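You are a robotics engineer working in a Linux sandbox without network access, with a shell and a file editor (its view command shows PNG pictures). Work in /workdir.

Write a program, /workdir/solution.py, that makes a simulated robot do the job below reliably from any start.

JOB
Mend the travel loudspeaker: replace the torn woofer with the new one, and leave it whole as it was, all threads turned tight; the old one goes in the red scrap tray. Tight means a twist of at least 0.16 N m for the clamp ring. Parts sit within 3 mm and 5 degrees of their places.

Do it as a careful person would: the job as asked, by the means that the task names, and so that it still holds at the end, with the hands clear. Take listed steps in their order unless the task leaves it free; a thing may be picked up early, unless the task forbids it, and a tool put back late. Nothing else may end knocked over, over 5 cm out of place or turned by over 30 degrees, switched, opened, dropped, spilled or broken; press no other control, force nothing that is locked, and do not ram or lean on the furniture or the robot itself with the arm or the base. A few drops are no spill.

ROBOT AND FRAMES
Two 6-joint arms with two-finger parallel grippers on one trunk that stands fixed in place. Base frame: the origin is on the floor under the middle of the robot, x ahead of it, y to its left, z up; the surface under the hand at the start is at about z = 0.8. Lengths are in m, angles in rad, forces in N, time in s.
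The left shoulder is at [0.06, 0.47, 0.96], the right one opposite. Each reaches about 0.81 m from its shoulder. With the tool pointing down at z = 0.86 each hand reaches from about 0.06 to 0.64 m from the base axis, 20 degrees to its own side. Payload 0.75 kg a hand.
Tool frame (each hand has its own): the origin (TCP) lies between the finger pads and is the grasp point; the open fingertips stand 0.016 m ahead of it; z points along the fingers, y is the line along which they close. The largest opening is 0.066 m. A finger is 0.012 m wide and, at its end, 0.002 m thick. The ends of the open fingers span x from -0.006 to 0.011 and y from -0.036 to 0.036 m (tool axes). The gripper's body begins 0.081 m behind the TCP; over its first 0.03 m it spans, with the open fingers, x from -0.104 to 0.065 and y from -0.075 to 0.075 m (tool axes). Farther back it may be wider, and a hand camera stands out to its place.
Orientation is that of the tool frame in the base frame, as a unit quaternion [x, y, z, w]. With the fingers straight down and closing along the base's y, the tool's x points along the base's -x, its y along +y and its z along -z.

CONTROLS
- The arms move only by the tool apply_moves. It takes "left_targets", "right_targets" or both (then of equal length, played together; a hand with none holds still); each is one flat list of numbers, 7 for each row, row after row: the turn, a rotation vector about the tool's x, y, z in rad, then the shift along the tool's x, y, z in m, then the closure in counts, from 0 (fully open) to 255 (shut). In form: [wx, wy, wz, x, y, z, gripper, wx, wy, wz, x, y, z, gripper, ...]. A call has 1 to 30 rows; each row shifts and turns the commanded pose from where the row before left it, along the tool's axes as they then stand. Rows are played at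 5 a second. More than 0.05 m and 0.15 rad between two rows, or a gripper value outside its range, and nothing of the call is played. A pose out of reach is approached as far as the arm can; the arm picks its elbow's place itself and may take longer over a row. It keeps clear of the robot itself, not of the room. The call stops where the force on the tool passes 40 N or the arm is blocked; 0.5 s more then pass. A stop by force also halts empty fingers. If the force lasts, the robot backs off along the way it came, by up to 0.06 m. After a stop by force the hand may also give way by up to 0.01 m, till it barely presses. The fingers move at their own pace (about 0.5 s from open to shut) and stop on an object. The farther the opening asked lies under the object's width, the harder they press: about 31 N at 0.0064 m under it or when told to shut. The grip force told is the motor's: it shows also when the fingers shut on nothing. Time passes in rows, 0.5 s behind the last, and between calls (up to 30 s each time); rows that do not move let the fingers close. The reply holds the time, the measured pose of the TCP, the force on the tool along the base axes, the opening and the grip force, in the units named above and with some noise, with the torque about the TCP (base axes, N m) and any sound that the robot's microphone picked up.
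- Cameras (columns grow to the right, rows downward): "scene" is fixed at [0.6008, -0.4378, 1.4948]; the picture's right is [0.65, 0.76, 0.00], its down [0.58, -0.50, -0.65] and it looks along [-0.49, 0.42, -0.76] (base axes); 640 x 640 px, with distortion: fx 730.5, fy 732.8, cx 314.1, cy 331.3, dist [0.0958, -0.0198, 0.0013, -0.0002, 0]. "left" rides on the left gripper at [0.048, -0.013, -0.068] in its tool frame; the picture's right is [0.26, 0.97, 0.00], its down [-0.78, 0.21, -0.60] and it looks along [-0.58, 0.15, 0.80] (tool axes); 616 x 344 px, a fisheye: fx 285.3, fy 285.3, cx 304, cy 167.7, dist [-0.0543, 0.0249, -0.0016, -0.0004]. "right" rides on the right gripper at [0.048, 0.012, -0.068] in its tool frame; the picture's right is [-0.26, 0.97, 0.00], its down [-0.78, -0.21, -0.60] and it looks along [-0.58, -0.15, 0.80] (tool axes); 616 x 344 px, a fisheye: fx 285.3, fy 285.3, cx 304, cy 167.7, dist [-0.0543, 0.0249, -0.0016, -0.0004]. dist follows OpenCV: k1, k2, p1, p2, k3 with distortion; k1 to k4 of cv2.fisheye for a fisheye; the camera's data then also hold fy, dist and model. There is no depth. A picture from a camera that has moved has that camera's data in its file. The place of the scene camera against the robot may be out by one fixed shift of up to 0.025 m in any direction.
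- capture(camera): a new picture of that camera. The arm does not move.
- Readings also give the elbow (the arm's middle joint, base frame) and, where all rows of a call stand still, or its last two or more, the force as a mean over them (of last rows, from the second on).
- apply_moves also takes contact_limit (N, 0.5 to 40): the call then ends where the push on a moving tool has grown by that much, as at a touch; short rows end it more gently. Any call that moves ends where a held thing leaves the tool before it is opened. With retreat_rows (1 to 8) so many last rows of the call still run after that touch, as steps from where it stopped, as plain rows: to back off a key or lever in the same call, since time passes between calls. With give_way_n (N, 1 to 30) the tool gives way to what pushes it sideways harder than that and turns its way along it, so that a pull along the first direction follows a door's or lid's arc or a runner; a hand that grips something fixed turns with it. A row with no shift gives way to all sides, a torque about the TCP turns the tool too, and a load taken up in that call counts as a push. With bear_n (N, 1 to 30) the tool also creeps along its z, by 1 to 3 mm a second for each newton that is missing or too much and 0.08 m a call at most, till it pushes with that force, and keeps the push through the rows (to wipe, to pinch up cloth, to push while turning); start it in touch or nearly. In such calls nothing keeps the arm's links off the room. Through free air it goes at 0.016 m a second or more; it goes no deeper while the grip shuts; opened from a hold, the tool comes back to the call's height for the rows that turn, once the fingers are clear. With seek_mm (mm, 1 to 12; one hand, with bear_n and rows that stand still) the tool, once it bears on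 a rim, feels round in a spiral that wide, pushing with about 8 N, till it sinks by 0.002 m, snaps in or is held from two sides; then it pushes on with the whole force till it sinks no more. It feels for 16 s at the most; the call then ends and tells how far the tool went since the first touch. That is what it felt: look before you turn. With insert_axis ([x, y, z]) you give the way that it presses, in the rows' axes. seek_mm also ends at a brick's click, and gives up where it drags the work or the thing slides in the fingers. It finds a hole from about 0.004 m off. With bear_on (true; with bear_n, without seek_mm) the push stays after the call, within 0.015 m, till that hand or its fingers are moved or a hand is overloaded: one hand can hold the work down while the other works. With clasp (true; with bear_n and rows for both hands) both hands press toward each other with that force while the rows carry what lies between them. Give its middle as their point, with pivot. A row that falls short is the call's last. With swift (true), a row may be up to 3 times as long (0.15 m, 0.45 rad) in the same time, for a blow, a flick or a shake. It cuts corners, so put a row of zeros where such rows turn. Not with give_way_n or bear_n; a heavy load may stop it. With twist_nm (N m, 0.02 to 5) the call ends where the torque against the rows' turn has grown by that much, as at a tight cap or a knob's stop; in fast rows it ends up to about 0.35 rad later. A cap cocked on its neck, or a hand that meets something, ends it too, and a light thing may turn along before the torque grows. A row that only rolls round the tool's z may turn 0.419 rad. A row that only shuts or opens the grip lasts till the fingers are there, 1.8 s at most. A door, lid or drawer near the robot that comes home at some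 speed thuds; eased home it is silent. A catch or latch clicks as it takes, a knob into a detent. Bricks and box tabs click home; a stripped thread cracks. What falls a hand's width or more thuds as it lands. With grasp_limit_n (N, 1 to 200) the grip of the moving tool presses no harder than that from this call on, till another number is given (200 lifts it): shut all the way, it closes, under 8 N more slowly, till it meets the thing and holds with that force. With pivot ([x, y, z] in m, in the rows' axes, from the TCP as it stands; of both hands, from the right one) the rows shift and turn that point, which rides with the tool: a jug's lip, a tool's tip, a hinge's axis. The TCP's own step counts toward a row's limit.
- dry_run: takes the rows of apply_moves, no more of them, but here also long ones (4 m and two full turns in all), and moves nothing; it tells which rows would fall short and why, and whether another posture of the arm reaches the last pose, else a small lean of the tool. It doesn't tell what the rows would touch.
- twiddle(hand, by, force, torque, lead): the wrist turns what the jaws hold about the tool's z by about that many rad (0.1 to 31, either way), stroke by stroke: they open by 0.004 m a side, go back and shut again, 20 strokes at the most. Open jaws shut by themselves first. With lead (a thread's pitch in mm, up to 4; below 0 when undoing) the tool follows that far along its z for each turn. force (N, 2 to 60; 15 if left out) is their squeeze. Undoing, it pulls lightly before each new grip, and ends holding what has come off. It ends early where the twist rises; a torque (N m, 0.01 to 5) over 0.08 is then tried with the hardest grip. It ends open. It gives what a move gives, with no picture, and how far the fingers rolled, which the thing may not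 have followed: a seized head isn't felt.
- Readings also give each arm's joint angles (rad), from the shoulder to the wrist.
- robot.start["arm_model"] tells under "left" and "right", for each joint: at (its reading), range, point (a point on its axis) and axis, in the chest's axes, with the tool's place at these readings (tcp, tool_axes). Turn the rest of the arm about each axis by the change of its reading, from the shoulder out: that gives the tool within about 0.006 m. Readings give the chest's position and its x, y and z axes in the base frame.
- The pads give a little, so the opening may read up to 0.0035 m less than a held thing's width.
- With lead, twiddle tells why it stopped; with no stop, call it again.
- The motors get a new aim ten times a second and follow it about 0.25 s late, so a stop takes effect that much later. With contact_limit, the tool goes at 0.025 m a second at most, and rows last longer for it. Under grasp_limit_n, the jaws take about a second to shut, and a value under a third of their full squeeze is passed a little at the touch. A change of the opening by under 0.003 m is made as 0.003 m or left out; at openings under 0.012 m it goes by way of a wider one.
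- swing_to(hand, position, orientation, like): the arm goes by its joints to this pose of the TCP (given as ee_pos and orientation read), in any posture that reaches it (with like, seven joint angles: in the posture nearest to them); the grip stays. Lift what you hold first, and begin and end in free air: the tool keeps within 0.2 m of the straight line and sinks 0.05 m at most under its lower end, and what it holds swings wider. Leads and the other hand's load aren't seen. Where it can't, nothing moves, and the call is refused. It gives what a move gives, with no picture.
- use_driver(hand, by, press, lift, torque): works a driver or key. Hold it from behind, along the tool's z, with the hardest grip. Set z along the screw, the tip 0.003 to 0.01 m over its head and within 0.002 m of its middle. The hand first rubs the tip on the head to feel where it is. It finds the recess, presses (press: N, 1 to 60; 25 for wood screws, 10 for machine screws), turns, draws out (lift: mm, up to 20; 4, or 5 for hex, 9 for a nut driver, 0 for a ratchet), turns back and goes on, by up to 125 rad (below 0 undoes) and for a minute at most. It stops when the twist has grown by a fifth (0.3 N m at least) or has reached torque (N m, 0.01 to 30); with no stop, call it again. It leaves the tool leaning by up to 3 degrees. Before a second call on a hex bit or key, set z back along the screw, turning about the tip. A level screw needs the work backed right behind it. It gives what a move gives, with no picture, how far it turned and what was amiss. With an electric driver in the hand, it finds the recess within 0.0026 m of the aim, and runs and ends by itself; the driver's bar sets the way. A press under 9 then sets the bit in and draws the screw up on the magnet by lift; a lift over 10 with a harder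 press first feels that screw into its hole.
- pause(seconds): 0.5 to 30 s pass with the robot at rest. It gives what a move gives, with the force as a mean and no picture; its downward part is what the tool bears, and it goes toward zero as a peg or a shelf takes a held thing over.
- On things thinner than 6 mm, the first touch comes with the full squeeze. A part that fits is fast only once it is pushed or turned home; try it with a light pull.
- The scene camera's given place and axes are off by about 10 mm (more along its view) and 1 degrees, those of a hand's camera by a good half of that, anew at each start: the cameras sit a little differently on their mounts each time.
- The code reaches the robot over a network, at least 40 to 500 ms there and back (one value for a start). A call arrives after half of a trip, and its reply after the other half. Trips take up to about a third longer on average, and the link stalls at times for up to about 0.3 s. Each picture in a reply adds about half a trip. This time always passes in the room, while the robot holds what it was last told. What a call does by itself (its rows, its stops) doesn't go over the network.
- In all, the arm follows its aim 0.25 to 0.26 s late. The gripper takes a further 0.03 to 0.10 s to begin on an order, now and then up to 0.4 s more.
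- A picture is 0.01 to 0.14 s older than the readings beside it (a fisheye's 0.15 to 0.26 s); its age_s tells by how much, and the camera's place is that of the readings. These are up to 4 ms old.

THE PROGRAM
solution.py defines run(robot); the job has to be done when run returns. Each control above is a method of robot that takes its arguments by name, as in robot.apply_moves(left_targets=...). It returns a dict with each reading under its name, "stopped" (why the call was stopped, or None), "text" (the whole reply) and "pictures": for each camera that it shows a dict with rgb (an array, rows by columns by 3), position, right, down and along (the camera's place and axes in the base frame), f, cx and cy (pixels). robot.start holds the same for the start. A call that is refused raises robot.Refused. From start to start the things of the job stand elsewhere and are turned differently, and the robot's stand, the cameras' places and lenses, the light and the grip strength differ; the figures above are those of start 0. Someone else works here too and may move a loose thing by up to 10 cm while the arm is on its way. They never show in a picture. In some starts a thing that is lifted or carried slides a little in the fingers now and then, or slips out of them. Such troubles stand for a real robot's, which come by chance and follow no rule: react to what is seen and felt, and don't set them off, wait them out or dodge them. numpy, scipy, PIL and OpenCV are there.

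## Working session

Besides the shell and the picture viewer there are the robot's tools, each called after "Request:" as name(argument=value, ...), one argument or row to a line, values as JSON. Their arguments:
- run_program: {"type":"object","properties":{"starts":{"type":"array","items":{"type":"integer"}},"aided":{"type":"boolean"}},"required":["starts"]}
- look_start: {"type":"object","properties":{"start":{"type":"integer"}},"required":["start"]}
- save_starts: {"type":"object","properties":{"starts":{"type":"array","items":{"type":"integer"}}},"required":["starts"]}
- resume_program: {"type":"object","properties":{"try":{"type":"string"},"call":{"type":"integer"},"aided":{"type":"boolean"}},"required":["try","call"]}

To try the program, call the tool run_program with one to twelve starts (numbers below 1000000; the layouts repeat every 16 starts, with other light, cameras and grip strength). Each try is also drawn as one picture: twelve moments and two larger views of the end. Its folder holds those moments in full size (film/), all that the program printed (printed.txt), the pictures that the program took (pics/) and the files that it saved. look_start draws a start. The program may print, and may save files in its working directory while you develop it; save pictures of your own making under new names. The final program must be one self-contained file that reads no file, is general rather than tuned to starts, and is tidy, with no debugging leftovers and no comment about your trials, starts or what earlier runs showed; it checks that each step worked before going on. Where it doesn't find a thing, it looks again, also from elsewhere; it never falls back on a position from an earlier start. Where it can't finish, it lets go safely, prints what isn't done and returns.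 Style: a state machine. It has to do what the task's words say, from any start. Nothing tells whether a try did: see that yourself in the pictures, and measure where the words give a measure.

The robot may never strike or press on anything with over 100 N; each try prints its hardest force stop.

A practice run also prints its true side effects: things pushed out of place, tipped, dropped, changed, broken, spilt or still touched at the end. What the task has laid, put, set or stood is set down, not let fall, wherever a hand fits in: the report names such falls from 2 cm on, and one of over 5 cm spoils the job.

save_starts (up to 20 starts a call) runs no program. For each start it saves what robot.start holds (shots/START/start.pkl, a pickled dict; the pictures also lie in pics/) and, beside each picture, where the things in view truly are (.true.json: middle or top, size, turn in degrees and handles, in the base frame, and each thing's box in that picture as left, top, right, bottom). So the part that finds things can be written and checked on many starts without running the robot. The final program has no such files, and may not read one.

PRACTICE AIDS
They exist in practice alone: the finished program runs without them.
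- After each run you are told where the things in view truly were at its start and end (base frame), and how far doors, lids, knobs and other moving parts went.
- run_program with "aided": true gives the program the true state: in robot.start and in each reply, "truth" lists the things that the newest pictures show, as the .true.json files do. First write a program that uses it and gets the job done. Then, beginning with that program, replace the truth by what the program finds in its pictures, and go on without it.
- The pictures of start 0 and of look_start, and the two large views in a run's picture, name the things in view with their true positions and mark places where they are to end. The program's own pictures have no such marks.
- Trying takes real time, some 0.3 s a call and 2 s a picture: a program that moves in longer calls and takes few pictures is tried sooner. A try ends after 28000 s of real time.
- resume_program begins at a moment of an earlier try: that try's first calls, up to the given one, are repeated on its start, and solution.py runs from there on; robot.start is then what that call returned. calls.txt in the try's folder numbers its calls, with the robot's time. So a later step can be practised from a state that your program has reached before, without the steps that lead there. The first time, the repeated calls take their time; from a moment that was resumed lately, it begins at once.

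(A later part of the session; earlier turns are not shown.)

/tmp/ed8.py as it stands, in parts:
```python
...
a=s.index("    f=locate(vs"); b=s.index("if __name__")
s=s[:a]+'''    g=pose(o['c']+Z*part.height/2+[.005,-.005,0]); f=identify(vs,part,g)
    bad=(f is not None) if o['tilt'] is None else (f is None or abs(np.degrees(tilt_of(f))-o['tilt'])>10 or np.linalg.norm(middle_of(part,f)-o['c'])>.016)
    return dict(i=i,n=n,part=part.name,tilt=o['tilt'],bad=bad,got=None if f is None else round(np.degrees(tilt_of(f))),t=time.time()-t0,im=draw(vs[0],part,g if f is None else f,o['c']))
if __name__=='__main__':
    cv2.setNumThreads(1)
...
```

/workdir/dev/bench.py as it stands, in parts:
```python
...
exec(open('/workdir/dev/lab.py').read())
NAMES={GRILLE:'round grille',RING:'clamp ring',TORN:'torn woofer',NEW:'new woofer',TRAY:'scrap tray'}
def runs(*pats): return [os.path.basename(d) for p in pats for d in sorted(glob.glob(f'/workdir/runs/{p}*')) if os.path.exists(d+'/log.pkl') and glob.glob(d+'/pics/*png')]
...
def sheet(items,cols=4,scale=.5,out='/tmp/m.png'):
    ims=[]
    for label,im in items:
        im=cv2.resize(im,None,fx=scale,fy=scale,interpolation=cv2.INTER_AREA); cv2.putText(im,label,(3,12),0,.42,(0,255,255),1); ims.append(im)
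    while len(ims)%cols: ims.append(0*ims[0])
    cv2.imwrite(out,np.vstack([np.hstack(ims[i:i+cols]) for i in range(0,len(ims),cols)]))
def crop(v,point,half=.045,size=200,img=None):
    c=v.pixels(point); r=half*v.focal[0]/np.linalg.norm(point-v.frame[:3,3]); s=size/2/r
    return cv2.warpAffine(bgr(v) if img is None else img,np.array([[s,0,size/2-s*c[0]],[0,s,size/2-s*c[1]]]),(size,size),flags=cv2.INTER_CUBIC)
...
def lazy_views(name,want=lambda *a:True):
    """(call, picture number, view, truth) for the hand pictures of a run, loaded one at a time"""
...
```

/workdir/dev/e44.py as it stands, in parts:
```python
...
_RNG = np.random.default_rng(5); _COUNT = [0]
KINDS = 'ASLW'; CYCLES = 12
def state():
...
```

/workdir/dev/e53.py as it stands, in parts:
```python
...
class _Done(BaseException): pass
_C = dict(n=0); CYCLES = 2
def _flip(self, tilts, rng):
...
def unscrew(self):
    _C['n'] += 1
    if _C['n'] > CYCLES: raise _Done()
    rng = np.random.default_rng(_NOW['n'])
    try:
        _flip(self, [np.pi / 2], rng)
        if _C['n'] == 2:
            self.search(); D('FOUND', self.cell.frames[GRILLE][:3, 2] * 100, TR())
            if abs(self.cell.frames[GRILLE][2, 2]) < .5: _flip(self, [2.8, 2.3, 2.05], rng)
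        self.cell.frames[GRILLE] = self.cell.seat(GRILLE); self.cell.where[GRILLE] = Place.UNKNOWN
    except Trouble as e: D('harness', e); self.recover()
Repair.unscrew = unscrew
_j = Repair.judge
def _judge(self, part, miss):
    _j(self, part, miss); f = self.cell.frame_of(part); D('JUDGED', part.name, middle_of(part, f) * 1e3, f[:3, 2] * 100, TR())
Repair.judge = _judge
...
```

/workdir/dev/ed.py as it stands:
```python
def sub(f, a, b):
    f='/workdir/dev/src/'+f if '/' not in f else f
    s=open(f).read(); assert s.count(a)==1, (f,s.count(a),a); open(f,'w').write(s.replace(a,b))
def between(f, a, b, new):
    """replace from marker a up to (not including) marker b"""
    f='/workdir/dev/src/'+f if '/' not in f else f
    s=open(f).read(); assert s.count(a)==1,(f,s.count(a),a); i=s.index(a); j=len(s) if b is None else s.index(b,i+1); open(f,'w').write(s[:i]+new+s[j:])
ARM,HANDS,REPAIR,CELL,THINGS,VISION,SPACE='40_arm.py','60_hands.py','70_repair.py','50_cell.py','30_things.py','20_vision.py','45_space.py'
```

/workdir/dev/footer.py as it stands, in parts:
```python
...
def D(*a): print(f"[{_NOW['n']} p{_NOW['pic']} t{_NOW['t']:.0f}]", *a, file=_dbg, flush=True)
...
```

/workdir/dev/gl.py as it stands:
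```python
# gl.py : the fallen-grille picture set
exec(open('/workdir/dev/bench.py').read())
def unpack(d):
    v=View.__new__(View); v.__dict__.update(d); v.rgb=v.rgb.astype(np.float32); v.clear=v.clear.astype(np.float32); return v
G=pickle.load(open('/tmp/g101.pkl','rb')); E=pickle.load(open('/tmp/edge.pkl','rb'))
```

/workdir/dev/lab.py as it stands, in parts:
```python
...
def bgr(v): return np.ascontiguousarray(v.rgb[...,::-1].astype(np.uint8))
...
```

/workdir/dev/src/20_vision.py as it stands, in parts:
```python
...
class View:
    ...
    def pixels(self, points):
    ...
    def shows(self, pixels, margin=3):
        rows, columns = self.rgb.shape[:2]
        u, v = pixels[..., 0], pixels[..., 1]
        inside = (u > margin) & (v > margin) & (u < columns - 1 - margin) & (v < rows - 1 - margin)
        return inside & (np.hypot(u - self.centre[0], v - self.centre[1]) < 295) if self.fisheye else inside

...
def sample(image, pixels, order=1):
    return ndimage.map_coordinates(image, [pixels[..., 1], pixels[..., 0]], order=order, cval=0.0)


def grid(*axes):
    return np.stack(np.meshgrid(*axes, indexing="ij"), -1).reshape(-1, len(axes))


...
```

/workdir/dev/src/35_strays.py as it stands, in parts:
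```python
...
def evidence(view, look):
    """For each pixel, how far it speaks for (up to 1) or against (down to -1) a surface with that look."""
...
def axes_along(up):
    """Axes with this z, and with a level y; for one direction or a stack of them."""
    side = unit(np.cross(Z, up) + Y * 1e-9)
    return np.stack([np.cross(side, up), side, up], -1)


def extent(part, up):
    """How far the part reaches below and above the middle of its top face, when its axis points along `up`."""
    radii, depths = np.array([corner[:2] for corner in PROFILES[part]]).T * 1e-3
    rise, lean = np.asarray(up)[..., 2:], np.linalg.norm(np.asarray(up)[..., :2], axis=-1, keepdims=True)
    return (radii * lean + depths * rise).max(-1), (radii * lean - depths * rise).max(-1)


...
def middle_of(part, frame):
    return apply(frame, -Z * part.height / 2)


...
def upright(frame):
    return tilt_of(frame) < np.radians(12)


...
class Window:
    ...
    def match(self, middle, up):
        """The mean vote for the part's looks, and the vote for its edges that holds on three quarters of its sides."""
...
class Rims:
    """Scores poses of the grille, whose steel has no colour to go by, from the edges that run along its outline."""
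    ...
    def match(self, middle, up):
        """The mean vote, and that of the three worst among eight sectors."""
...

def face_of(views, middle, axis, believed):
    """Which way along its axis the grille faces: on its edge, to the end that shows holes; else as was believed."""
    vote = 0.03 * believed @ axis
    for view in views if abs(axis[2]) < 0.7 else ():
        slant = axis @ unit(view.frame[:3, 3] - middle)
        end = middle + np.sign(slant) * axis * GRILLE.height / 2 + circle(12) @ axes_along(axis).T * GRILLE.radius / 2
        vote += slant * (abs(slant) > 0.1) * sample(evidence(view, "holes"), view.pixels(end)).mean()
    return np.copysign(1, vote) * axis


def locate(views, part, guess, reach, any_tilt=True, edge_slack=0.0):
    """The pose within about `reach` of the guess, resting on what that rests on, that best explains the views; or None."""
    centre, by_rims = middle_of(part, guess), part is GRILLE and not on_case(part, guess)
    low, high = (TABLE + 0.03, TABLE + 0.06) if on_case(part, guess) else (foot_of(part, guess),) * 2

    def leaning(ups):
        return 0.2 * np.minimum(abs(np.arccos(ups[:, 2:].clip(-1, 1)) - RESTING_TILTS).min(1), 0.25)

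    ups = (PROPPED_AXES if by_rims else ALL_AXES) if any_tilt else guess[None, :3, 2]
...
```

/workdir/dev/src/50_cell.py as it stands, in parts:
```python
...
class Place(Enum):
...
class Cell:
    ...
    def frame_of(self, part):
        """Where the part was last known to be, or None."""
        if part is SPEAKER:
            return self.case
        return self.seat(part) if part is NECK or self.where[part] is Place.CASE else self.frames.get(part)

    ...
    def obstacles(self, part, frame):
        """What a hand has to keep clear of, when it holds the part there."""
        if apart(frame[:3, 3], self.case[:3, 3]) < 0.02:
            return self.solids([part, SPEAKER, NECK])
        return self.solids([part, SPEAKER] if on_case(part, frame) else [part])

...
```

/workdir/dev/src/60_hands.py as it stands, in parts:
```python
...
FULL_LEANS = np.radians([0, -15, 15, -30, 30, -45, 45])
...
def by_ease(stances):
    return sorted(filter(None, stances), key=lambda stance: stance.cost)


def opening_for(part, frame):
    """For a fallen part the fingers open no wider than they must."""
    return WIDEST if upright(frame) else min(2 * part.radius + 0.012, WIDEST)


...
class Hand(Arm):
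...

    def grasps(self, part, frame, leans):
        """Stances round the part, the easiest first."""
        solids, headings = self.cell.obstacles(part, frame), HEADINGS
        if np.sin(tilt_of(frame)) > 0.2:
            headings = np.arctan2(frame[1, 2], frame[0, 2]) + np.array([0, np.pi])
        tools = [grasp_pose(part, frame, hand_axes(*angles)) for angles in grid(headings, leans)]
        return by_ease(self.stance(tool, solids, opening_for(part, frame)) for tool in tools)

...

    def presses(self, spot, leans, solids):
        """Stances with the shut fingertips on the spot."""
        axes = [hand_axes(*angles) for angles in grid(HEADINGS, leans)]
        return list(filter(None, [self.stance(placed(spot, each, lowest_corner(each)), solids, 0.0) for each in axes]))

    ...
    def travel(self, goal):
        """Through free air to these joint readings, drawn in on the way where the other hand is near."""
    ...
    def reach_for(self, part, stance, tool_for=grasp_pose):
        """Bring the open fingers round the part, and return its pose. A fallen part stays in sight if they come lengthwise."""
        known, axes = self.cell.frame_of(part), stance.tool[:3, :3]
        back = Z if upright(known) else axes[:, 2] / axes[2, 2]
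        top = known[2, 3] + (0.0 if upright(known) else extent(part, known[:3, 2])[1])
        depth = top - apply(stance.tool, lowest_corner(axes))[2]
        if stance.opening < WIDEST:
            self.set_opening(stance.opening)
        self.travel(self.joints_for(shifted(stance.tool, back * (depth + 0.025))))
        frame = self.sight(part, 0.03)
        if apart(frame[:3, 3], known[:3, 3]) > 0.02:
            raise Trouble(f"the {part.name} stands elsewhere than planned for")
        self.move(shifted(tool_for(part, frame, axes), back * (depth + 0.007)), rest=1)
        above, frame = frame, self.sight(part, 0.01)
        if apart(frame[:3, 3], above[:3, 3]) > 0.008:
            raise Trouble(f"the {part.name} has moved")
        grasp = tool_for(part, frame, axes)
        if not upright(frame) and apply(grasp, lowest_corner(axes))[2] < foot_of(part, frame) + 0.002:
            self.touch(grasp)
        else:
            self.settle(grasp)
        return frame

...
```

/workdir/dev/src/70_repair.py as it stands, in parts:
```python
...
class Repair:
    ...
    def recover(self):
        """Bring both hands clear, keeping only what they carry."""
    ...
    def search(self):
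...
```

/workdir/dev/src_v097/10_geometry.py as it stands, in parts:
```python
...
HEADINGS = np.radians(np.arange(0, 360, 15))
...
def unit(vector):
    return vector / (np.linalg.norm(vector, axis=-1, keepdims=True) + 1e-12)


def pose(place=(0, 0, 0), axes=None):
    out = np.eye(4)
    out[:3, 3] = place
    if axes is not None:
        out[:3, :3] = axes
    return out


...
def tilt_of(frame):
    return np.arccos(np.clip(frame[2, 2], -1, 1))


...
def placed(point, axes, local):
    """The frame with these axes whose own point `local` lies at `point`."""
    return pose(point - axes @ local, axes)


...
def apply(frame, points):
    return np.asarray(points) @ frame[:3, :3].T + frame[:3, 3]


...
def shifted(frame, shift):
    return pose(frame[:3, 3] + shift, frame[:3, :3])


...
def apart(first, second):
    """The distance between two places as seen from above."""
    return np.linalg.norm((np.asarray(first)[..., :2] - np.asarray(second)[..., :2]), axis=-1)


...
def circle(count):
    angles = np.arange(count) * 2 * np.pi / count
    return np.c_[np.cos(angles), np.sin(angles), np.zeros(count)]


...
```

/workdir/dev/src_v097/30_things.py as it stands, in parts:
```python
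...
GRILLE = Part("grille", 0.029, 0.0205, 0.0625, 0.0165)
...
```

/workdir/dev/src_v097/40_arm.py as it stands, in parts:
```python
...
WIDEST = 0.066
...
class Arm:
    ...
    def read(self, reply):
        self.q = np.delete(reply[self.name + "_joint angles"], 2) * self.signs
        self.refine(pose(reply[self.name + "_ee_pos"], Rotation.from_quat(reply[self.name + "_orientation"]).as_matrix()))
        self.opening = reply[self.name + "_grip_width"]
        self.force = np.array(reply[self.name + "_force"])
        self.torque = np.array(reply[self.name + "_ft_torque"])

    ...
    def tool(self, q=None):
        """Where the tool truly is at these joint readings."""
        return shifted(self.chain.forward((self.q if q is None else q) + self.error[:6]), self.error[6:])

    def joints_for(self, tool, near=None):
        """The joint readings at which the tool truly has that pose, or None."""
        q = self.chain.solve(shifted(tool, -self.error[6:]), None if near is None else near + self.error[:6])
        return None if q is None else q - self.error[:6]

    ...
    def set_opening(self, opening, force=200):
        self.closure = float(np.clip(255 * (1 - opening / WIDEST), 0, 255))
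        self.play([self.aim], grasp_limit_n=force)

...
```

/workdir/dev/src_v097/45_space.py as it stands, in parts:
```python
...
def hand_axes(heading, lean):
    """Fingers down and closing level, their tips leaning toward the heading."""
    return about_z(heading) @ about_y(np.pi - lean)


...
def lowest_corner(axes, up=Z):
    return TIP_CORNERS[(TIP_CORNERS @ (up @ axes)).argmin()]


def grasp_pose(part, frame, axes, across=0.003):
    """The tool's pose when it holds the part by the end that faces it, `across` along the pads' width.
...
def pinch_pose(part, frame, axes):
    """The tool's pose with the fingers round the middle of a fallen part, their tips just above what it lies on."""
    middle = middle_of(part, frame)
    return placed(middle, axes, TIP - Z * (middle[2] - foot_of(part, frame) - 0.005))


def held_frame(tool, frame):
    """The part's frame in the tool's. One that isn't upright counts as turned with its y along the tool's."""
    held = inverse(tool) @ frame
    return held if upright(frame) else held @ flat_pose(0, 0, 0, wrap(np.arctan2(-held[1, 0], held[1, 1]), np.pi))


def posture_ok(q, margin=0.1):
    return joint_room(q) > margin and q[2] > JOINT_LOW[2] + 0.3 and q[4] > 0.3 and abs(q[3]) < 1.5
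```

```bash
cd /workdir; cp dev/solution_v097.py solution.py
for d in runs/102_*; do echo == $d; grep -E 'FLIPPED|JUDGED|FOUND|harness|PRINT|=====|Traceback' $d/dbg.txt | sed -n '/UNSCREW/,$p' | sed -E 's/ *(loudspeaker|travel)[^|]*\|/ /; s/\| (ring|clamp).*//' | cut -c1-170; done
```

```text
== runs/102_start127
[77 p16 t163] ===== UNSCREW  grille [ 275 -110  810] y-149 t0 
[99 p18 t209] FLIPPED 1.5707963267948966  grille [ 439 -152  828] y-149 t90 
[99 p18 t209] ===== SEARCH  grille [ 439 -152  828] y-149 t90 
[111 p24 t292] JUDGED grille [ 440.7 -154.6  829.2] [ 49.7 -86.7  -1.8]  grille [ 439 -152  828] y-149 t90 
[111 p24 t292] ===== STAND_UP  grille [ 439 -152  828] y-149 t90 
[136 p28 t346] ===== SEARCH  grille [ 436 -214  810] y91 t0 
[142 p31 t356] JUDGED grille [ 437.3 -216.6  810.2] [  0.   0. 100.]  grille [ 436 -214  810] y91 t0 
[142 p31 t356] ===== UNSCREW  grille [ 436 -214  810] y91 t0 
[165 p33 t410] FLIPPED 1.5707963267948966  grille [ 326 -327  828] y-135 t90 
[171 p36 t427] JUDGED grille [ 326.8 -327.8  829.1] [ 67.9 -73.4  -0.5]  grille [ 326 -327  828] y-135 t90 
[171 p36 t427] FOUND [ 67.9 -73.4  -0.5]  grille [ 326 -327  828] y-135 t90 
[181 p38 t451] harness the right arm was stopped in row 9 (right hand): the held thing left the tool
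[189 p38 t461] ===== SEARCH  grille [ 328 -326  828] y-136 t90 
[195 p41 t478] JUDGED grille [ 327.2 -327.   829.1] [ 68.3 -73.   -1.4]  grille [ 328 -326  828] y-136 t90 
[195 p41 t478] ===== STAND_UP  grille [ 328 -326  828] y-136 t90 
[218 p45 t526] ===== SEARCH  grille [ 438 -211  810] y94 t0 
[224 p48 t539] JUDGED grille [ 438.1 -212.7  810.2] [  0.   0. 100.]  grille [ 438 -211  810] y94 t0 
[224 p48 t539] ===== UNSCREW  grille [ 438 -211  810] y94 t0 
[224 p48 t539] ===== END  grille [ 438 -211  810] y94 t0 
== runs/102_start130
[57 p13 t120] ===== UNSCREW  grille [386  34 810] y-121 t0 
[79 p15 t160] FLIPPED 1.5707963267948966  grille [476  28 829] y179 t90 
[79 p15 t160] ===== SEARCH  grille [476  28 829] y179 t90 
[112 p29 t312] JUDGED grille [481.9  25.  829.1] [  1.4 100.   -1.1]  grille [476  28 829] y179 t90 
[112 p29 t312] ===== STAND_UP  grille [476  28 829] y179 t90 
[139 p33 t372] ===== SEARCH  grille [453 106 810] y-110 t0 
[145 p36 t384] JUDGED grille [457.8 101.5 810.2] [  0.   0. 100.]  grille [453 106 810] y-110 t0 
[145 p36 t384] ===== UNSCREW  grille [453 106 810] y-110 t0 
[168 p38 t432] FLIPPED 1.5707963267948966  grille [471  68 828] y-180 t90 
[174 p41 t454] JUDGED grille [477.9  65.  829. ] [   1.7 -100.    -0.2]  grille [471  68 828] y-180 t90 
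[174 p41 t454] FOUND [   1.7 -100.    -0.2]  grille [471  68 828] y-180 t90 
[176 p42 t462] harness the grille stands elsewhere than planned for
[180 p42 t467] ===== STAND_UP  grille [471  68 828] y-180 t90 
[206 p46 t514] ===== SEARCH  grille [429  47 810] y-86 t0 
[212 p49 t526] JUDGED grille [433.3  44.2 810.2] [  0.   0. 100.]  grille [429  47 810] y-86 t0 
[212 p49 t526] ===== UNSCREW  grille [429  47 810] y-86 t0 
[212 p49 t526] ===== END  grille [429  47 810] y-86 t0 
== runs/102_start135
[54 p12 t116] ===== UNSCREW  grille [328  13 810] y-60 t0 
[86 p14 t166] FLIPPED 1.5707963267948966  grille [401 147 828] y150 t90 
[86 p14 t166] ===== SEARCH  grille [401 147 828] y150 t90 
[94 p17 t203] JUDGED grille [399.  146.2 829.2] [-52.1 -85.3   2.5]  grille [401 147 828] y150 t90 
[94 p17 t203] ===== STAND_UP  grille [401 147 828] y150 t90 
[97 p18 t221] PRINT stand a fallen part on the bench: the grille stands elsewhere than planned for
[101 p18 t225] ===== STAND_UP  grille [401 147 828] y150 t90 
[124 p22 t272] ===== SEARCH  grille [347   1 810] y-71 t0 
[131 p25 t291] JUDGED grille [348.3  -0.4 810.2] [  0.   0. 100.]  grille [347   1 810] y-71 t0 
[131 p25 t291] ===== UNSCREW  grille [347   1 810] y-71 t0 
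[156 p27 t341] FLIPPED 1.5707963267948966  grille [ 357 -206  829] y-119 t90 
[164 p31 t380] JUDGED grille [ 353.4 -205.9  829. ] [ 87.6 -48.2  -0.3]  grille [ 357 -206  829] y-119 t90 
[164 p31 t380] FOUND [ 87.6 -48.2  -0.3]  grille [ 357 -206  829] y-119 t90 
[166 p32 t387] harness the grille stands elsewhere than planned for
[170 p32 t392] ===== STAND_UP  grille [ 357 -206  829] y-119 t90 
[196 p36 t433] ===== SEARCH  grille [367 -35 810] y-89 t0 
[202 p39 t446] JUDGED grille [365.6 -35.6 810.2] [  0.   0. 100.]  grille [367 -35 810] y-89 t0 
[202 p39 t446] ===== UNSCREW  grille [367 -35 810] y-89 t0 
[202 p39 t446] ===== END  grille [367 -35 810] y-89 t0 
== runs/102_start136
[53 p13 t119] ===== UNSCREW  grille [264  17 810] y1 t0 
[78 p15 t167] FLIPPED 1.5707963267948966  grille [483 193 831] y135 t90 
[78 p15 t167] ===== SEARCH  grille [483 193 831] y135 t90 
[94 p22 t251] JUDGED grille [484.9 196.7 829.2] [72.3 69.1 -1.8]  grille [483 193 831] y135 t90 
[94 p22 t251] ===== STAND_UP  grille [483 193 831] y135 t90 
[121 p26 t309] ===== SEARCH  grille [364  65 810] y-29 t0 
[127 p29 t320] JUDGED grille [368.1  68.4 810.2] [  0.   0. 100.]  grille [364  65 810] y-29 t0 
[127 p29 t320] ===== UNSCREW  grille [364  65 810] y-29 t0 
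[148 p31 t363] FLIPPED 1.5707963267948966  grille [491 190 831] y-60 t90 
[154 p34 t385] JUDGED grille [493.  194.7 829.1] [-86.8 -49.6  -1.5]  grille [491 190 831] y-60 t90 
[154 p34 t385] FOUND [-86.8 -49.6  -1.5]  grille [491 190 831] y-60 t90 
[159 p36 t402] harness the grille has moved
[163 p36 t407] ===== STAND_UP  grille [491 190 831] y-60 t90 
[187 p40 t454] ===== SEARCH  grille [363  65 829] y106 t90 
[193 p43 t472] JUDGED grille [366.6  68.3 829.4] [95.9 28.   4.1]  grille [363  65 829] y106 t90 
[193 p43 t472] ===== STAND_UP  grille [363  65 829] y106 t90 
[193 p43 t472] PRINT stand a fallen part on the bench: the left arm can't reach its next pose
[197 p43 t481] ===== STAND_UP  grille [363  65 829] y106 t90 
[197 p43 t481] PRINT stand a fallen part on the bench: the left arm can't reach its next pose
[201 p43 t485] ===== SEARCH  grille [363  65 829] y106 t90 
[204 p44 t496] ===== STAND_UP  grille [363  65 829] y106 t90 
[205 p44 t503] PRINT stand a fallen part on the bench: the left arm can't reach its next pose
[209 p44 t507] ===== SEARCH  grille [363  65 829] y106 t90 
[211 p45 t512] ===== STAND_UP  grille [363  65 829] y106 t90 
[212 p45 t520] PRINT stand a fallen part on the bench: the left arm can't reach its next pose
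[216 p45 t524] ===== SEARCH  grille [363  65 829] y106 t90 
[218 p46 t529] ===== STAND_UP  grille [363  65 829] y106 t90 
[219 p46 t536] PRINT stand a fallen part on the bench: the left arm can't reach its next pose
[223 p46 t540] ===== SEARCH  grille [363  65 829] y106 t90 
[226 p47 t552] PRINT Not done: stand a fallen part on the bench; unscrew the clamp ring; put the torn woofer in the scrap tray; put the new woofer in; set the clamp ring 
[226 p47 t552] ===== END  grille [363  65 829] y106 t90 
```

```bash
cd /workdir/dev; cat > /tmp/f.py <<'E'
exec(open('/workdir/dev/bench.py').read())
LEAST_RIMS=(-9,-9); out=[]
for r in runs('102_'):
    for call,pic,v,T in lazy_views(r,lambda pic,T,op,tool: T and 'round grille' in T and T['round grille']['tilt']>80 and T['round grille']['centre'][2]<.835 and op>.06 and np.linalg.norm(tool[:3,3]-T['round grille']['centre'])<.14):
        t=T['round grille']; c=np.array(t['centre']); y=np.radians(t['yaw'])
        if not v.shows(v.pixels(c),10): continue
        ax=np.array([-np.sin(y),np.cos(y),0]); g=placed(c,axes_along(ax),-Z*GRILLE.height/2)
        f=locate([v],GRILLE,g,.02,any_tilt=False); m=middle_of(GRILLE,f); a=f[:3,2]; sl=a@unit(v.frame[:3,3]-m)
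        end=m+np.sign(sl)*a*GRILLE.height/2+circle(12)@axes_along(a).T*GRILLE.radius/2
        h=sample(evidence(v,'holes'),v.pixels(end)).mean(); im=bgr(v)
        for rr,d in ((29,0),(29,20.5)):
            for u in v.pixels(apply(f,circle(24)*rr*1e-3-Z*d*1e-3)): cv2.circle(im,tuple(np.round(u).astype(int).tolist()),0,(255,0,255) if d<2 else (0,255,0),-1)
        mt=Rims(v,.8).match(m,a)
        out.append((f"{r[-3:]}p{pic} s{abs(sl):.2f} h{h:.1f} {mt[0]:.2f} {mt[1]:.2f}".replace('0.','.'),crop(v,c,.05,180,img=im)))
sheet(out[:48],8,1)
E
python3 /tmp/f.py
```

```text
(no output)
```

View /tmp/m.png

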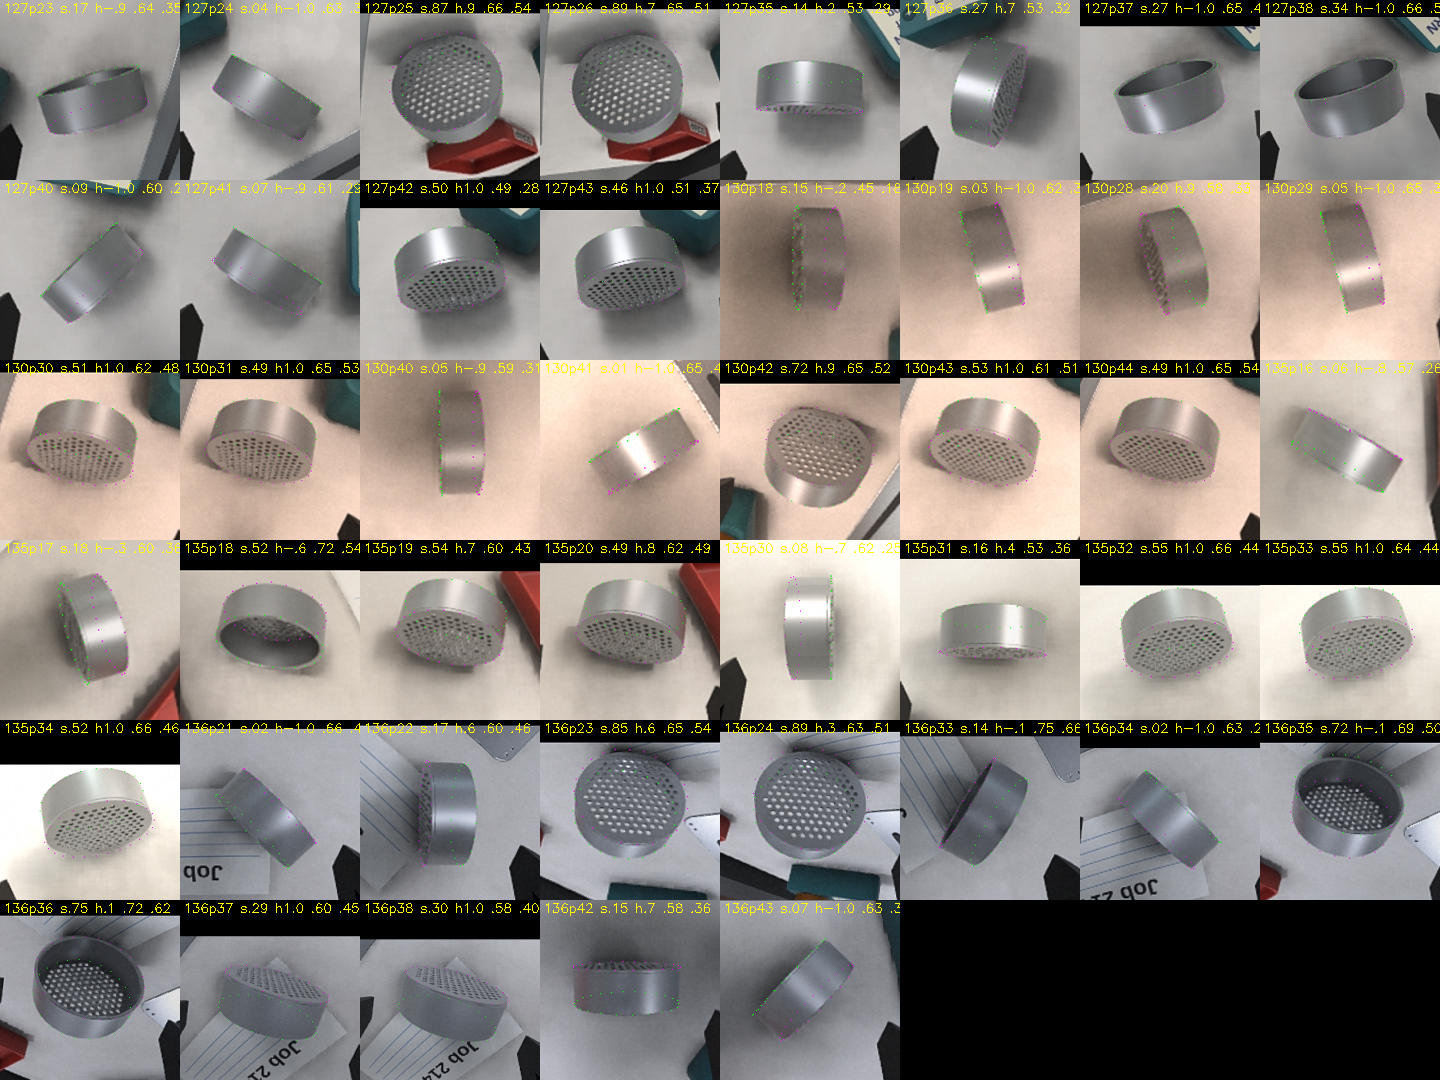

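```bash
cd /workdir/dev; cat > /tmp/ed7.py <<'E'
exec(open('/workdir/dev/ed.py').read())
S='35_strays.py'
between(S,'def face_of','def locate(','''def face_of(views, middle, axis, believed):
    """Which way along its axis the grille faces. On its edge, the far side of the end in view shows either holes
    or the inner wall; where that tells nothing, it faces as was believed."""
    vote = 0.03 * believed @ axis
    for view in views if abs(axis[2]) < 0.7 else ():
        sight = unit(view.frame[:3, 3] - middle)
        slant = axis @ sight
        far_side = middle + np.sign(slant) * axis * GRILLE.height / 2 - 0.016 * unit(sight - slant * axis)
        spots = apply(pose(far_side, axes_along(axis)), circle(6) * 0.004)
        vote += slant * (abs(slant) > 0.1) * sample(evidence(view, "holes"), view.pixels(spots)).mean()
    return np.copysign(1, vote) * axis


''')
sub(SPACE,'def held_frame(tool, frame):','''def lead_in(part, frame, tool, clearance):
    """The shift that draws the tool back till its tips are that far above the part.
    A fallen part stays in sight if the fingers come to it lengthwise."""
    back = Z if upright(frame) else tool[:3, 2] / tool[2, 2]
    top = frame[2, 3] + (0.0 if upright(frame) else extent(part, frame[:3, 2])[1])
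    return back * (top - apply(tool, lowest_corner(tool[:3, :3]))[2] + clearance)


def held_frame(tool, frame):''')
between(HANDS,'    def grasps(self','    def presses(self','''    def stances_round(self, part, frame, tools):
        """The stances for those of the tool's poses that the hand can take up and come to, the easiest first."""
        solids = self.cell.obstacles(part, frame)
        found = by_ease(self.stance(tool, solids, opening_for(part, frame)) for tool in tools)
        return [stance for stance in found if upright(frame)
                or posture_ok(self.joints_for(shifted(stance.tool, lead_in(part, frame, stance.tool, 0.025))), 0.03)]

    def grasps(self, part, frame, leans):
        """Stances round the part; across its axis if it is tilted."""
        headings = HEADINGS
        if np.sin(tilt_of(frame)) > 0.2:
            headings = np.arctan2(frame[1, 2], frame[0, 2]) + np.array([0, np.pi])
        return self.stances_round(part, frame, [grasp_pose(part, frame, hand_axes(*angles)) for angles in grid(headings, leans)])

    def pinches(self, part, frame):
        """Stances round a fallen part from any side, rather with a finger at either end of it than askew."""
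        tools = [pinch_pose(part, frame, hand_axes(*angles)) for angles in grid(HEADINGS, FULL_LEANS)]
        found = self.stances_round(part, frame, tools)
        for stance in found:
            stance.cost += 3 * abs((stance.tool[:2, :2].T @ frame[:2, 2]).prod())
        return found

''')
between(HANDS,'''        """Bring the open fingers round the part, and''','''        frame = self.sight(part, 0.03)''','''        """Bring the open fingers round the part, and return its pose."""
        known, axes = self.cell.frame_of(part), stance.tool[:3, :3]
        if stance.opening < WIDEST:
            self.set_opening(stance.opening)
        self.travel(self.joints_for(shifted(stance.tool, lead_in(part, known, stance.tool, 0.025))))
''')
sub(HANDS,"shifted(tool_for(part, frame, axes), back * (depth + 0.007))","shifted(tool_for(part, frame, axes), lead_in(part, known, stance.tool, 0.007))")
sub(HANDS,"        if apart(frame[:3, 3], known[:3, 3]) > 0.02:\n","        if apart(frame[:3, 3], known[:3, 3]) > 0.02 or frame[:3, 2] @ known[:3, 2] < 0:\n")
E
python3 /tmp/ed7.py; sed -i 's/    ax=np.array/    ax=np.array/; s/end=m+np.sign(sl).*$/end=apply(pose(m+np.sign(sl)*a*GRILLE.height\/2-.016*unit(unit(v.frame[:3,3]-m)-sl*a),axes_along(a)),circle(6)*.004)/' /tmp/f.py; echo 'print([l for l,_ in out])' >> /tmp/f.py; python3 /tmp/f.py; grep -n "def joint_room" -A4 src/*.py; grep -n "def joints_for" -A12 src/40_arm.py
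python3 - <<'E'
s=open('/workdir/dev/e53.py').read()
a=s.index('        _flip(self, [np.pi / 2], rng)'); b=s.index("        self.cell.frames[GRILLE] = self.cell.seat")
s=s[:a]+'''        _flip(self, [np.pi / 2], rng)
        self.search()
        for _ in range(3):
            if abs(self.cell.frames[GRILLE][2, 2]) < .5:
                try: _flip(self, [np.pi, 2.8, 2.3, 2.05], rng); break
                except Trouble as e:
                    D('harness', e); self.recover()
                    if self.cell.where[GRILLE] is Place.UNKNOWN: self.search()
                    elif 'no flip' in str(e): _flip(self, [np.pi / 2], rng); self.search()
'''+s[b:]
s=s.replace("CYCLES = 2","CYCLES = 1")
open('/workdir/dev/e54.py','w').write(s)
E
./build.sh dev/e54.py
```

```text
['127p23 s.17 h-.9 .64 .35', '127p24 s.04 h-1.0 .63 .37', '127p25 s.87 h.2 .66 .54', '127p26 s.89 h-.2 .65 .51', '127p35 s.14 h-.4 .53 .29', '127p36 s.27 h-.3 .53 .32', '127p37 s.27 h-1.0 .65 .43', '127p38 s.34 h-1.0 .66 .53', '127p40 s.09 h-1.0 .60 .23', '127p41 s.07 h-1.0 .61 .29', '127p42 s.50 h.8 .49 .28', '127p43 s.46 h.9 .51 .37', '130p18 s.15 h.3 .45 .18', '130p19 s.03 h-1.0 .62 .34', '130p28 s.20 h.9 .58 .33', '130p29 s.05 h-1.0 .65 .38', '130p30 s.51 h.7 .62 .48', '130p31 s.49 h1.0 .65 .53', '130p40 s.05 h-1.0 .59 .31', '130p41 s.01 h-1.0 .65 .44', '130p42 s.72 h.8 .65 .52', '130p43 s.53 h1.0 .61 .51', '130p44 s.49 h1.0 .65 .54', '135p16 s.06 h-.8 .57 .26', '135p17 s.18 h-.2 .60 .36', '135p18 s.52 h-1.0 .72 .54', '135p19 s.54 h-.6 .60 .43', '135p20 s.49 h.2 .62 .49', '135p30 s.08 h-.8 .62 .25', '135p31 s.16 h-.6 .53 .36', '135p32 s.55 h1.0 .66 .44', '135p33 s.55 h1.0 .64 .44', '135p34 s.52 h1.0 .66 .46', '136p21 s.02 h-1.0 .66 .41', '136p22 s.17 h.4 .60 .46', '136p23 s.85 h.8 .65 .54', '136p24 s.89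 h.3 .63 .51', '136p33 s.14 h.0 .75 .66', '136p34 s.02 h-1.0 .63 .29', '136p35 s.72 h-1.0 .69 .50', '136p36 s.75 h-1.0 .72 .62', '136p37 s.29 h1.0 .60 .45', '136p38 s.30 h1.0 .58 .40', '136p42 s.15 h.3 .58 .36', '136p43 s.07 h-1.0 .63 .39']
src/10_geometry.py:151:def joint_room(q):
src/10_geometry.py-152-    """How far the nearest joint is from the end of its range."""
src/10_geometry.py-153-    return -1.0 if q is None else min((q - JOINT_LOW).min(), (JOINT_HIGH - q).min())
52:    def joints_for(self, tool, near=None):
53-        """The joint readings at which the tool truly has that pose, or None."""
54-        q = self.chain.solve(shifted(tool, -self.error[6:]), None if near is None else near + self.error[:6])
55-        return None if q is None else q - self.error[:6]
56-
57-    def sag(self, q):
58-        lever = np.linalg.norm((self.chain.forward(q)[:3, 3] - self.chain.shoulder)[:2])
59-        return np.array([0, 0.047 * lever, 0.007, 0, 0, 0])
60-
61-    def picture(self):
62-        return self.robot.capture(camera=self.name)["pictures"][self.name]
63-
64-    def look(self):
```

Request:
run_program(
  starts=[127,130,135,138],
  aided=true,
)

```text
start 127: the program ran to its end; ended at 653 s after 267 calls; force stops 0; side effects: none; picture: runs/103_start127/film.png
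truly, at the start (base frame, m): travel loudspeaker middle [0.357, -0.253, 0.824], turned -103.0 degrees; new woofer middle [0.253, -0.205, 0.812], turned 77.0 degrees; clamp ring middle [0.364, -0.223, 0.851], turned -103.0 degrees; round grille middle [0.364, -0.223, 0.852], turned -103.0 degrees; torn woofer middle [0.364, -0.223, 0.843], turned -103.0 degrees; red scrap tray top [0.335, 0.01, 0.804], turned -33.0 degrees; screw tray middle [0.55, -0.455, 0.804], turned -90.0 degrees; battery link middle [0.574, -0.489, 0.804], turned -82.0 degrees
truly, at the end (base frame, m): travel loudspeaker middle [0.335, -0.216, 0.824], turned -103.0 degrees; new woofer middle [0.253, -0.205, 0.812], turned 77.0 degrees; clamp ring middle [0.343, -0.185, 0.851], turned -103.0 degrees; round grille middle [0.436, -0.208, 0.81], turned 5.0 degrees; torn woofer middle [0.343, -0.186, 0.843], turned -103.0 degrees; red scrap tray top [0.335, 0.01, 0.804], turned -33.0 degrees; bottom cover middle [0.601, -0.15, 0.802], turned -88.0 degrees; scrap tray middle [0.335, 0.01, 0.812], turned -33.0 degrees; board screw middle [0.564, -0.409, 0.805], turned -90.0 degrees; fault note middle [0.61, -0.03, 0.802], turned -82.0 degrees; board screw middle [0.58, -0.413, 0.805], turned -10.0 degrees; board screw middle [0.564, -0.428, 0.805], turned -50.0 degrees; screw tray middle [0.55, -0.455, 0.804], turned -90.0 degrees; battery link middle [0.574, -0.489, 0.804], turned -82.0 degrees; right-channel speaker middle [0.652, -0.442, 0.805], turned -90.0 degrees; index card middle [0.54, 0.115, 0.801], turned 0.0 degrees
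truly, parts that move: glue drying box power key slides from 0 (shut) to 2 (open) mm: -0 at the start, -0 to -0 on the way, -0 at the end
stand a fallen part on the bench: the grille is not where it was

start 130: the program ran to its end; ended at 744 s after 264 calls; force stops 0; side effects: none; picture: runs/103_start130/film.png
truly, at the start (base frame, m): travel loudspeaker middle [0.403, -0.09, 0.824], turned -89.0 degrees; new woofer middle [0.324, -0.035, 0.812], turned -145.0 degrees; clamp ring middle [0.403, -0.059, 0.851], turned -89.0 degrees; round grille middle [0.403, -0.059, 0.852], turned -89.0 degrees; torn woofer middle [0.403, -0.059, 0.843], turned -89.0 degrees; red scrap tray top [0.32, 0.127, 0.804], turned 135.0 degrees; scrap tray middle [0.32, 0.127, 0.812], turned 135.0 degrees
truly, at the end (base frame, m): travel loudspeaker middle [0.403, -0.09, 0.824], turned -89.0 degrees; new woofer middle [0.324, -0.035, 0.812], turned -145.0 degrees; clamp ring middle [0.403, -0.059, 0.851], turned -89.0 degrees; round grille middle [0.415, 0.038, 0.81], turned 49.0 degrees; torn woofer middle [0.403, -0.059, 0.843], turned -89.0 degrees; red scrap tray top [0.32, 0.127, 0.804], turned 135.0 degrees; scrap tray middle [0.32, 0.127, 0.812], turned 135.0 degrees; index card middle [0.59, 0.215, 0.801], turned 0.0 degrees; fault note middle [0.66, 0.07, 0.802], turned -82.0 degrees; bottom cover middle [0.651, -0.05, 0.802], turned -88.0 degrees; rubber stamp middle [0.695, 0.185, 0.833], turned -90.0 degrees; screw tray middle [0.6, -0.355, 0.804], turned -90.0 degrees; battery link middle [0.624, -0.389, 0.804], turned -82.0 degrees; board screw middle [0.614, -0.328, 0.805], turned -50.0 degrees; board screw middle [0.614, -0.309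, 0.805], turned -90.0 degrees; board screw middle [0.63, -0.332, 0.805], turned 30.0 degrees
truly, parts that move: laptop lid turns from 0 (shut) to 125 (open) degrees: -0 at the start, -0 to -0 on the way, -0 at the end; glue drying box power key slides from 0 (shut) to 2 (open) mm: -0 at the start, -0 to -0 on the way, -0 at the end; glue drying box lid turns from 0 (shut) to 100 (open) degrees: -0 at the start, -0 to -0 on the way, -0 at the end
pull the grille off: the loudspeaker is not where it was
stand a fallen part on the bench: the grille stands elsewhere than planned for

start 135: the program ran to its end; ended at 421 s after 178 calls; force stops 0; side effects: none; picture: runs/103_start135/film.png
truly, at the start (base frame, m): travel loudspeaker middle [0.281, -0.079, 0.824], turned -51.0 degrees; new woofer middle [0.247, -0.197, 0.812], turned 12.0 degrees; clamp ring middle [0.261, -0.055, 0.851], turned -51.0 degrees; round grille middle [0.261, -0.055, 0.852], turned -51.0 degrees; torn woofer middle [0.262, -0.055, 0.843], turned -51.0 degrees; red scrap tray top [0.29, 0.14, 0.804], turned -87.0 degrees; scrap tray middle [0.29, 0.14, 0.812], turned -87.0 degrees; screw tray middle [0.55, -0.405, 0.804], turned -90.0 degrees; bottom cover middle [0.601, -0.1, 0.802], turned -88.0 degrees; battery link middle [0.574, -0.439, 0.804], turned -82.0 degrees; index card middle [0.54, 0.165, 0.801], turned 0.0 degrees; right-channel speaker middle [0.652, -0.392, 0.805], turned -90.0 degrees; fault note middle [0.61, 0.02, 0.802], turned -82.0 degrees
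truly, at the end (base frame, m): travel loudspeaker middle [0.281, -0.079, 0.824], turned -51.0 degrees; new woofer middle [0.247, -0.197, 0.812], turned 12.0 degrees; clamp ring middle [0.262, -0.055, 0.851], turned -51.0 degrees; round grille middle [0.368, -0.033, 0.81], turned -30.0 degrees; torn woofer middle [0.262, -0.055, 0.843], turned -51.0 degrees; red scrap tray top [0.29, 0.14, 0.804], turned -87.0 degrees; bottom cover middle [0.601, -0.1, 0.802], turned -88.0 degrees; scrap tray middle [0.29, 0.14, 0.812], turned -87.0 degrees; fault note middle [0.61, 0.02, 0.802], turned -82.0 degrees; index card middle [0.54, 0.165, 0.801], turned 0.0 degrees; rubber stamp middle [0.645, 0.135, 0.833], turned -90.0 degrees; board screw middle [0.564, -0.359, 0.805], turned -90.0 degrees; board screw middle [0.58, -0.363, 0.805], turned -10.0 degrees; board screw middle [0.564, -0.378, 0.805], turned -50.0 degrees; board screw middle [0.58, -0.382, 0.805], turned 30.0 degrees; screw tray middle [0.55, -0.405, 0.804], turned -90.0 degrees
truly, parts that move: laptop lid turns from 0 (shut) to 125 (open) degrees: -0 at the start, -0 to -0 on the way, -0 at the end; glue drying box power key slides from 0 (shut) to 2 (open) mm: -0 at the start, -0 to -0 on the way, -0 at the end

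start 138: the program ran to its end; ended at 463 s after 179 calls; force stops 0; side effects: none; picture: runs/103_start138/film.png
truly, at the start (base frame, m): travel loudspeaker middle [0.297, -0.164, 0.824], turned -97.0 degrees; new woofer middle [0.456, -0.228, 0.812], turned 34.0 degrees; clamp ring middle [0.3, -0.133, 0.851], turned -97.0 degrees; round grille middle [0.3, -0.133, 0.852], turned -97.0 degrees; torn woofer middle [0.3, -0.133, 0.843], turned -97.0 degrees; red scrap tray top [0.427, -0.083, 0.804], turned 130.0 degrees; scrap tray middle [0.427, -0.083, 0.812], turned 130.0 degrees; screw tray middle [0.6, -0.505, 0.804], turned -90.0 degrees; index card middle [0.59, 0.065, 0.801], turned 0.0 degrees; battery link middle [0.624, -0.539, 0.804], turned -82.0 degrees; right-channel speaker middle [0.702, -0.492, 0.805], turned -90.0 degrees; fault note middle [0.66, -0.08, 0.802], turned -82.0 degrees; bottom cover middle [0.651, -0.2, 0.802], turned -88.0 degrees
truly, at the end (base frame, m): travel loudspeaker middle [0.297, -0.164, 0.824], turned -97.0 degrees; new woofer middle [0.456, -0.228, 0.812], turned 34.0 degrees; clamp ring middle [0.3, -0.133, 0.851], turned -97.0 degrees; round grille middle [0.32, 0.007, 0.81], turned 11.0 degrees; torn woofer middle [0.3, -0.133, 0.843], turned -97.0 degrees; red scrap tray top [0.427, -0.083, 0.804], turned 130.0 degrees; scrap tray middle [0.427, -0.083, 0.812], turned 130.0 degrees; index card middle [0.59, 0.065, 0.801], turned 0.0 degrees; screw tray middle [0.6, -0.505, 0.804], turned -90.0 degrees; fault note middle [0.66, -0.08, 0.802], turned -82.0 degrees; battery link middle [0.624, -0.539, 0.804], turned -82.0 degrees; bottom cover middle [0.651, -0.2, 0.802], turned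 -88.0 degrees; rubber stamp middle [0.695, 0.035, 0.833], turned -90.0 degrees; right-channel speaker middle [0.702, -0.492, 0.805], turned -90.0 degrees
```

```bash
cd /workdir; cp dev/solution_v097.py solution.py; cat > dev/gsum.sh <<'E'
#!/bin/bash
for d in /workdir/runs/$1*; do echo == $(basename $d); grep -E 'FLIPPED|JUDGED|FOUND|harness|PRINT|STAND_UP|Traceback' $d/dbg.txt | sed -E 's/ *(loudspeaker|travel)[^|]*\|/ /; s/\| (ring|clamp).*//; s/ +/ /g' | cut -c1-150; done
E
chmod +x dev/gsum.sh; dev/gsum.sh 103
```

```text
== 103_start127
[106 p18 t224] FLIPPED 1.5707963267948966 grille [ 280 -323 828] y30 t90 
[118 p24 t279] JUDGED grille [ 279.4 -324.4 829. ] [ 50.9 -86.1 0. ] grille [ 280 -323 828] y30 t90 
[146 p26 t335] FLIPPED 2.8 grille [260 -82 819] y58 t162 
[154 p30 t384] JUDGED grille [264.6 -83.4 810.2] [ 0. 0. -100.] grille [260 -82 819] y58 t162 
[154 p30 t384] ===== STAND_UP grille [260 -82 819] y58 t162 
[156 p31 t394] PRINT stand a fallen part on the bench: the grille is not where it was
[166 p34 t417] JUDGED grille [ 349.6 -102. 811. ] [ 2.6 1.9 -99.9] grille [343 -99 810] y59 t180 
[166 p34 t417] ===== STAND_UP grille [343 -99 810] y59 t180 
[201 p41 t500] JUDGED grille [429.5 89.5 829.8] [69.1 71.6 -9.6] grille [428 93 828] y137 t90 
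[201 p41 t500] ===== STAND_UP grille [428 93 828] y137 t90 
[232 p48 t574] JUDGED grille [416.7 85.8 829.3] [-28.7 -95.8 2.8] grille [417 88 829] y166 t90 
[232 p48 t574] ===== STAND_UP grille [417 88 829] y166 t90 
[267 p55 t652] JUDGED grille [ 436.8 -209.9 810.2] [ 0. 0. 100.] grille [ 436 -208 810] y5 t0 
== 103_start130
[32 p11 t74] PRINT pull the grille off: the loudspeaker is not where it was
[105 p19 t217] FLIPPED 1.5707963267948966 grille [462 29 828] y0 t90 
[111 p22 t232] JUDGED grille [467.3 25.5 829. ] [ 3.7 99.9 -0.3] grille [462 29 828] y0 t90 
[134 p24 t282] FLIPPED 2.8 grille [492 26 810] y70 t180 
[159 p35 t421] JUDGED grille [497.2 22.3 810.2] [ 0. -0. -100.] grille [492 26 810] y70 t180 
[159 p35 t421] ===== STAND_UP grille [492 26 810] y70 t180 
[229 p58 t676] JUDGED grille [429.7 55. 829. ] [-67.8 -73.5 -0. ] grille [423 59 828] y136 t90 
[229 p58 t676] ===== STAND_UP grille [423 59 828] y136 t90 
[231 p59 t683] PRINT stand a fallen part on the bench: the grille stands elsewhere than planned for
[235 p59 t687] ===== STAND_UP grille [423 59 828] y136 t90 
[264 p66 t743] JUDGED grille [421.1 34.9 810.2] [ 0. 0. 100.] grille [415 38 810] y49 t0 
== 103_start135
[77 p14 t159] FLIPPED 1.5707963267948966 grille [409 145 829] y150 t90 
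[83 p17 t175] JUDGED grille [409.3 143.3 829.3] [50.6 86.2 -3. ] grille [409 145 829] y150 t90 
[107 p19 t230] FLIPPED 3.141592653589793 grille [444 34 810] y-176 t180 
[116 p23 t269] JUDGED grille [443.6 31.9 810.2] [ 0. 0. -100.] grille [444 34 810] y-176 t180 
[116 p23 t269] ===== STAND_UP grille [444 34 810] y-176 t180 
[148 p31 t356] JUDGED grille [372. 31.7 829. ] [ 0.6 -100. -0.2] grille [372 34 829] y-179 t90 
[148 p31 t356] ===== STAND_UP grille [372 34 829] y-179 t90 
[178 p38 t420] JUDGED grille [368.2 -34.8 810.2] [ 0. 0. 100.] grille [368 -33 810] y-30 t0 
== 103_start138
[75 p14 t174] FLIPPED 1.5707963267948966 grille [272 -52 828] y-15 t90 
[82 p17 t198] JUDGED grille [272.9 -51.9 829. ] [-26.7 -96.4 0. ] grille [272 -52 828] y-15 t90 
[86 p18 t217] harness the grille stands elsewhere than planned for
[112 p20 t272] FLIPPED 2.3 grille [320 35 827] y-151 t136 
[121 p24 t329] JUDGED grille [336.7 37.9 810.2] [ 0. -0. -100.] grille [320 35 827] y-151 t136 
[121 p24 t329] ===== STAND_UP grille [320 35 827] y-151 t136 
[149 p31 t396] JUDGED grille [318.6 5.2 829.1] [87.2 48.9 0.6] grille [318 6 828] y121 t90 
[149 p31 t396] ===== STAND_UP grille [318 6 828] y121 t90 
[179 p38 t462] JUDGED grille [320.7 6.6 810.2] [ 0. 0. 100.] grille [320 7 810] y11 t0 
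```

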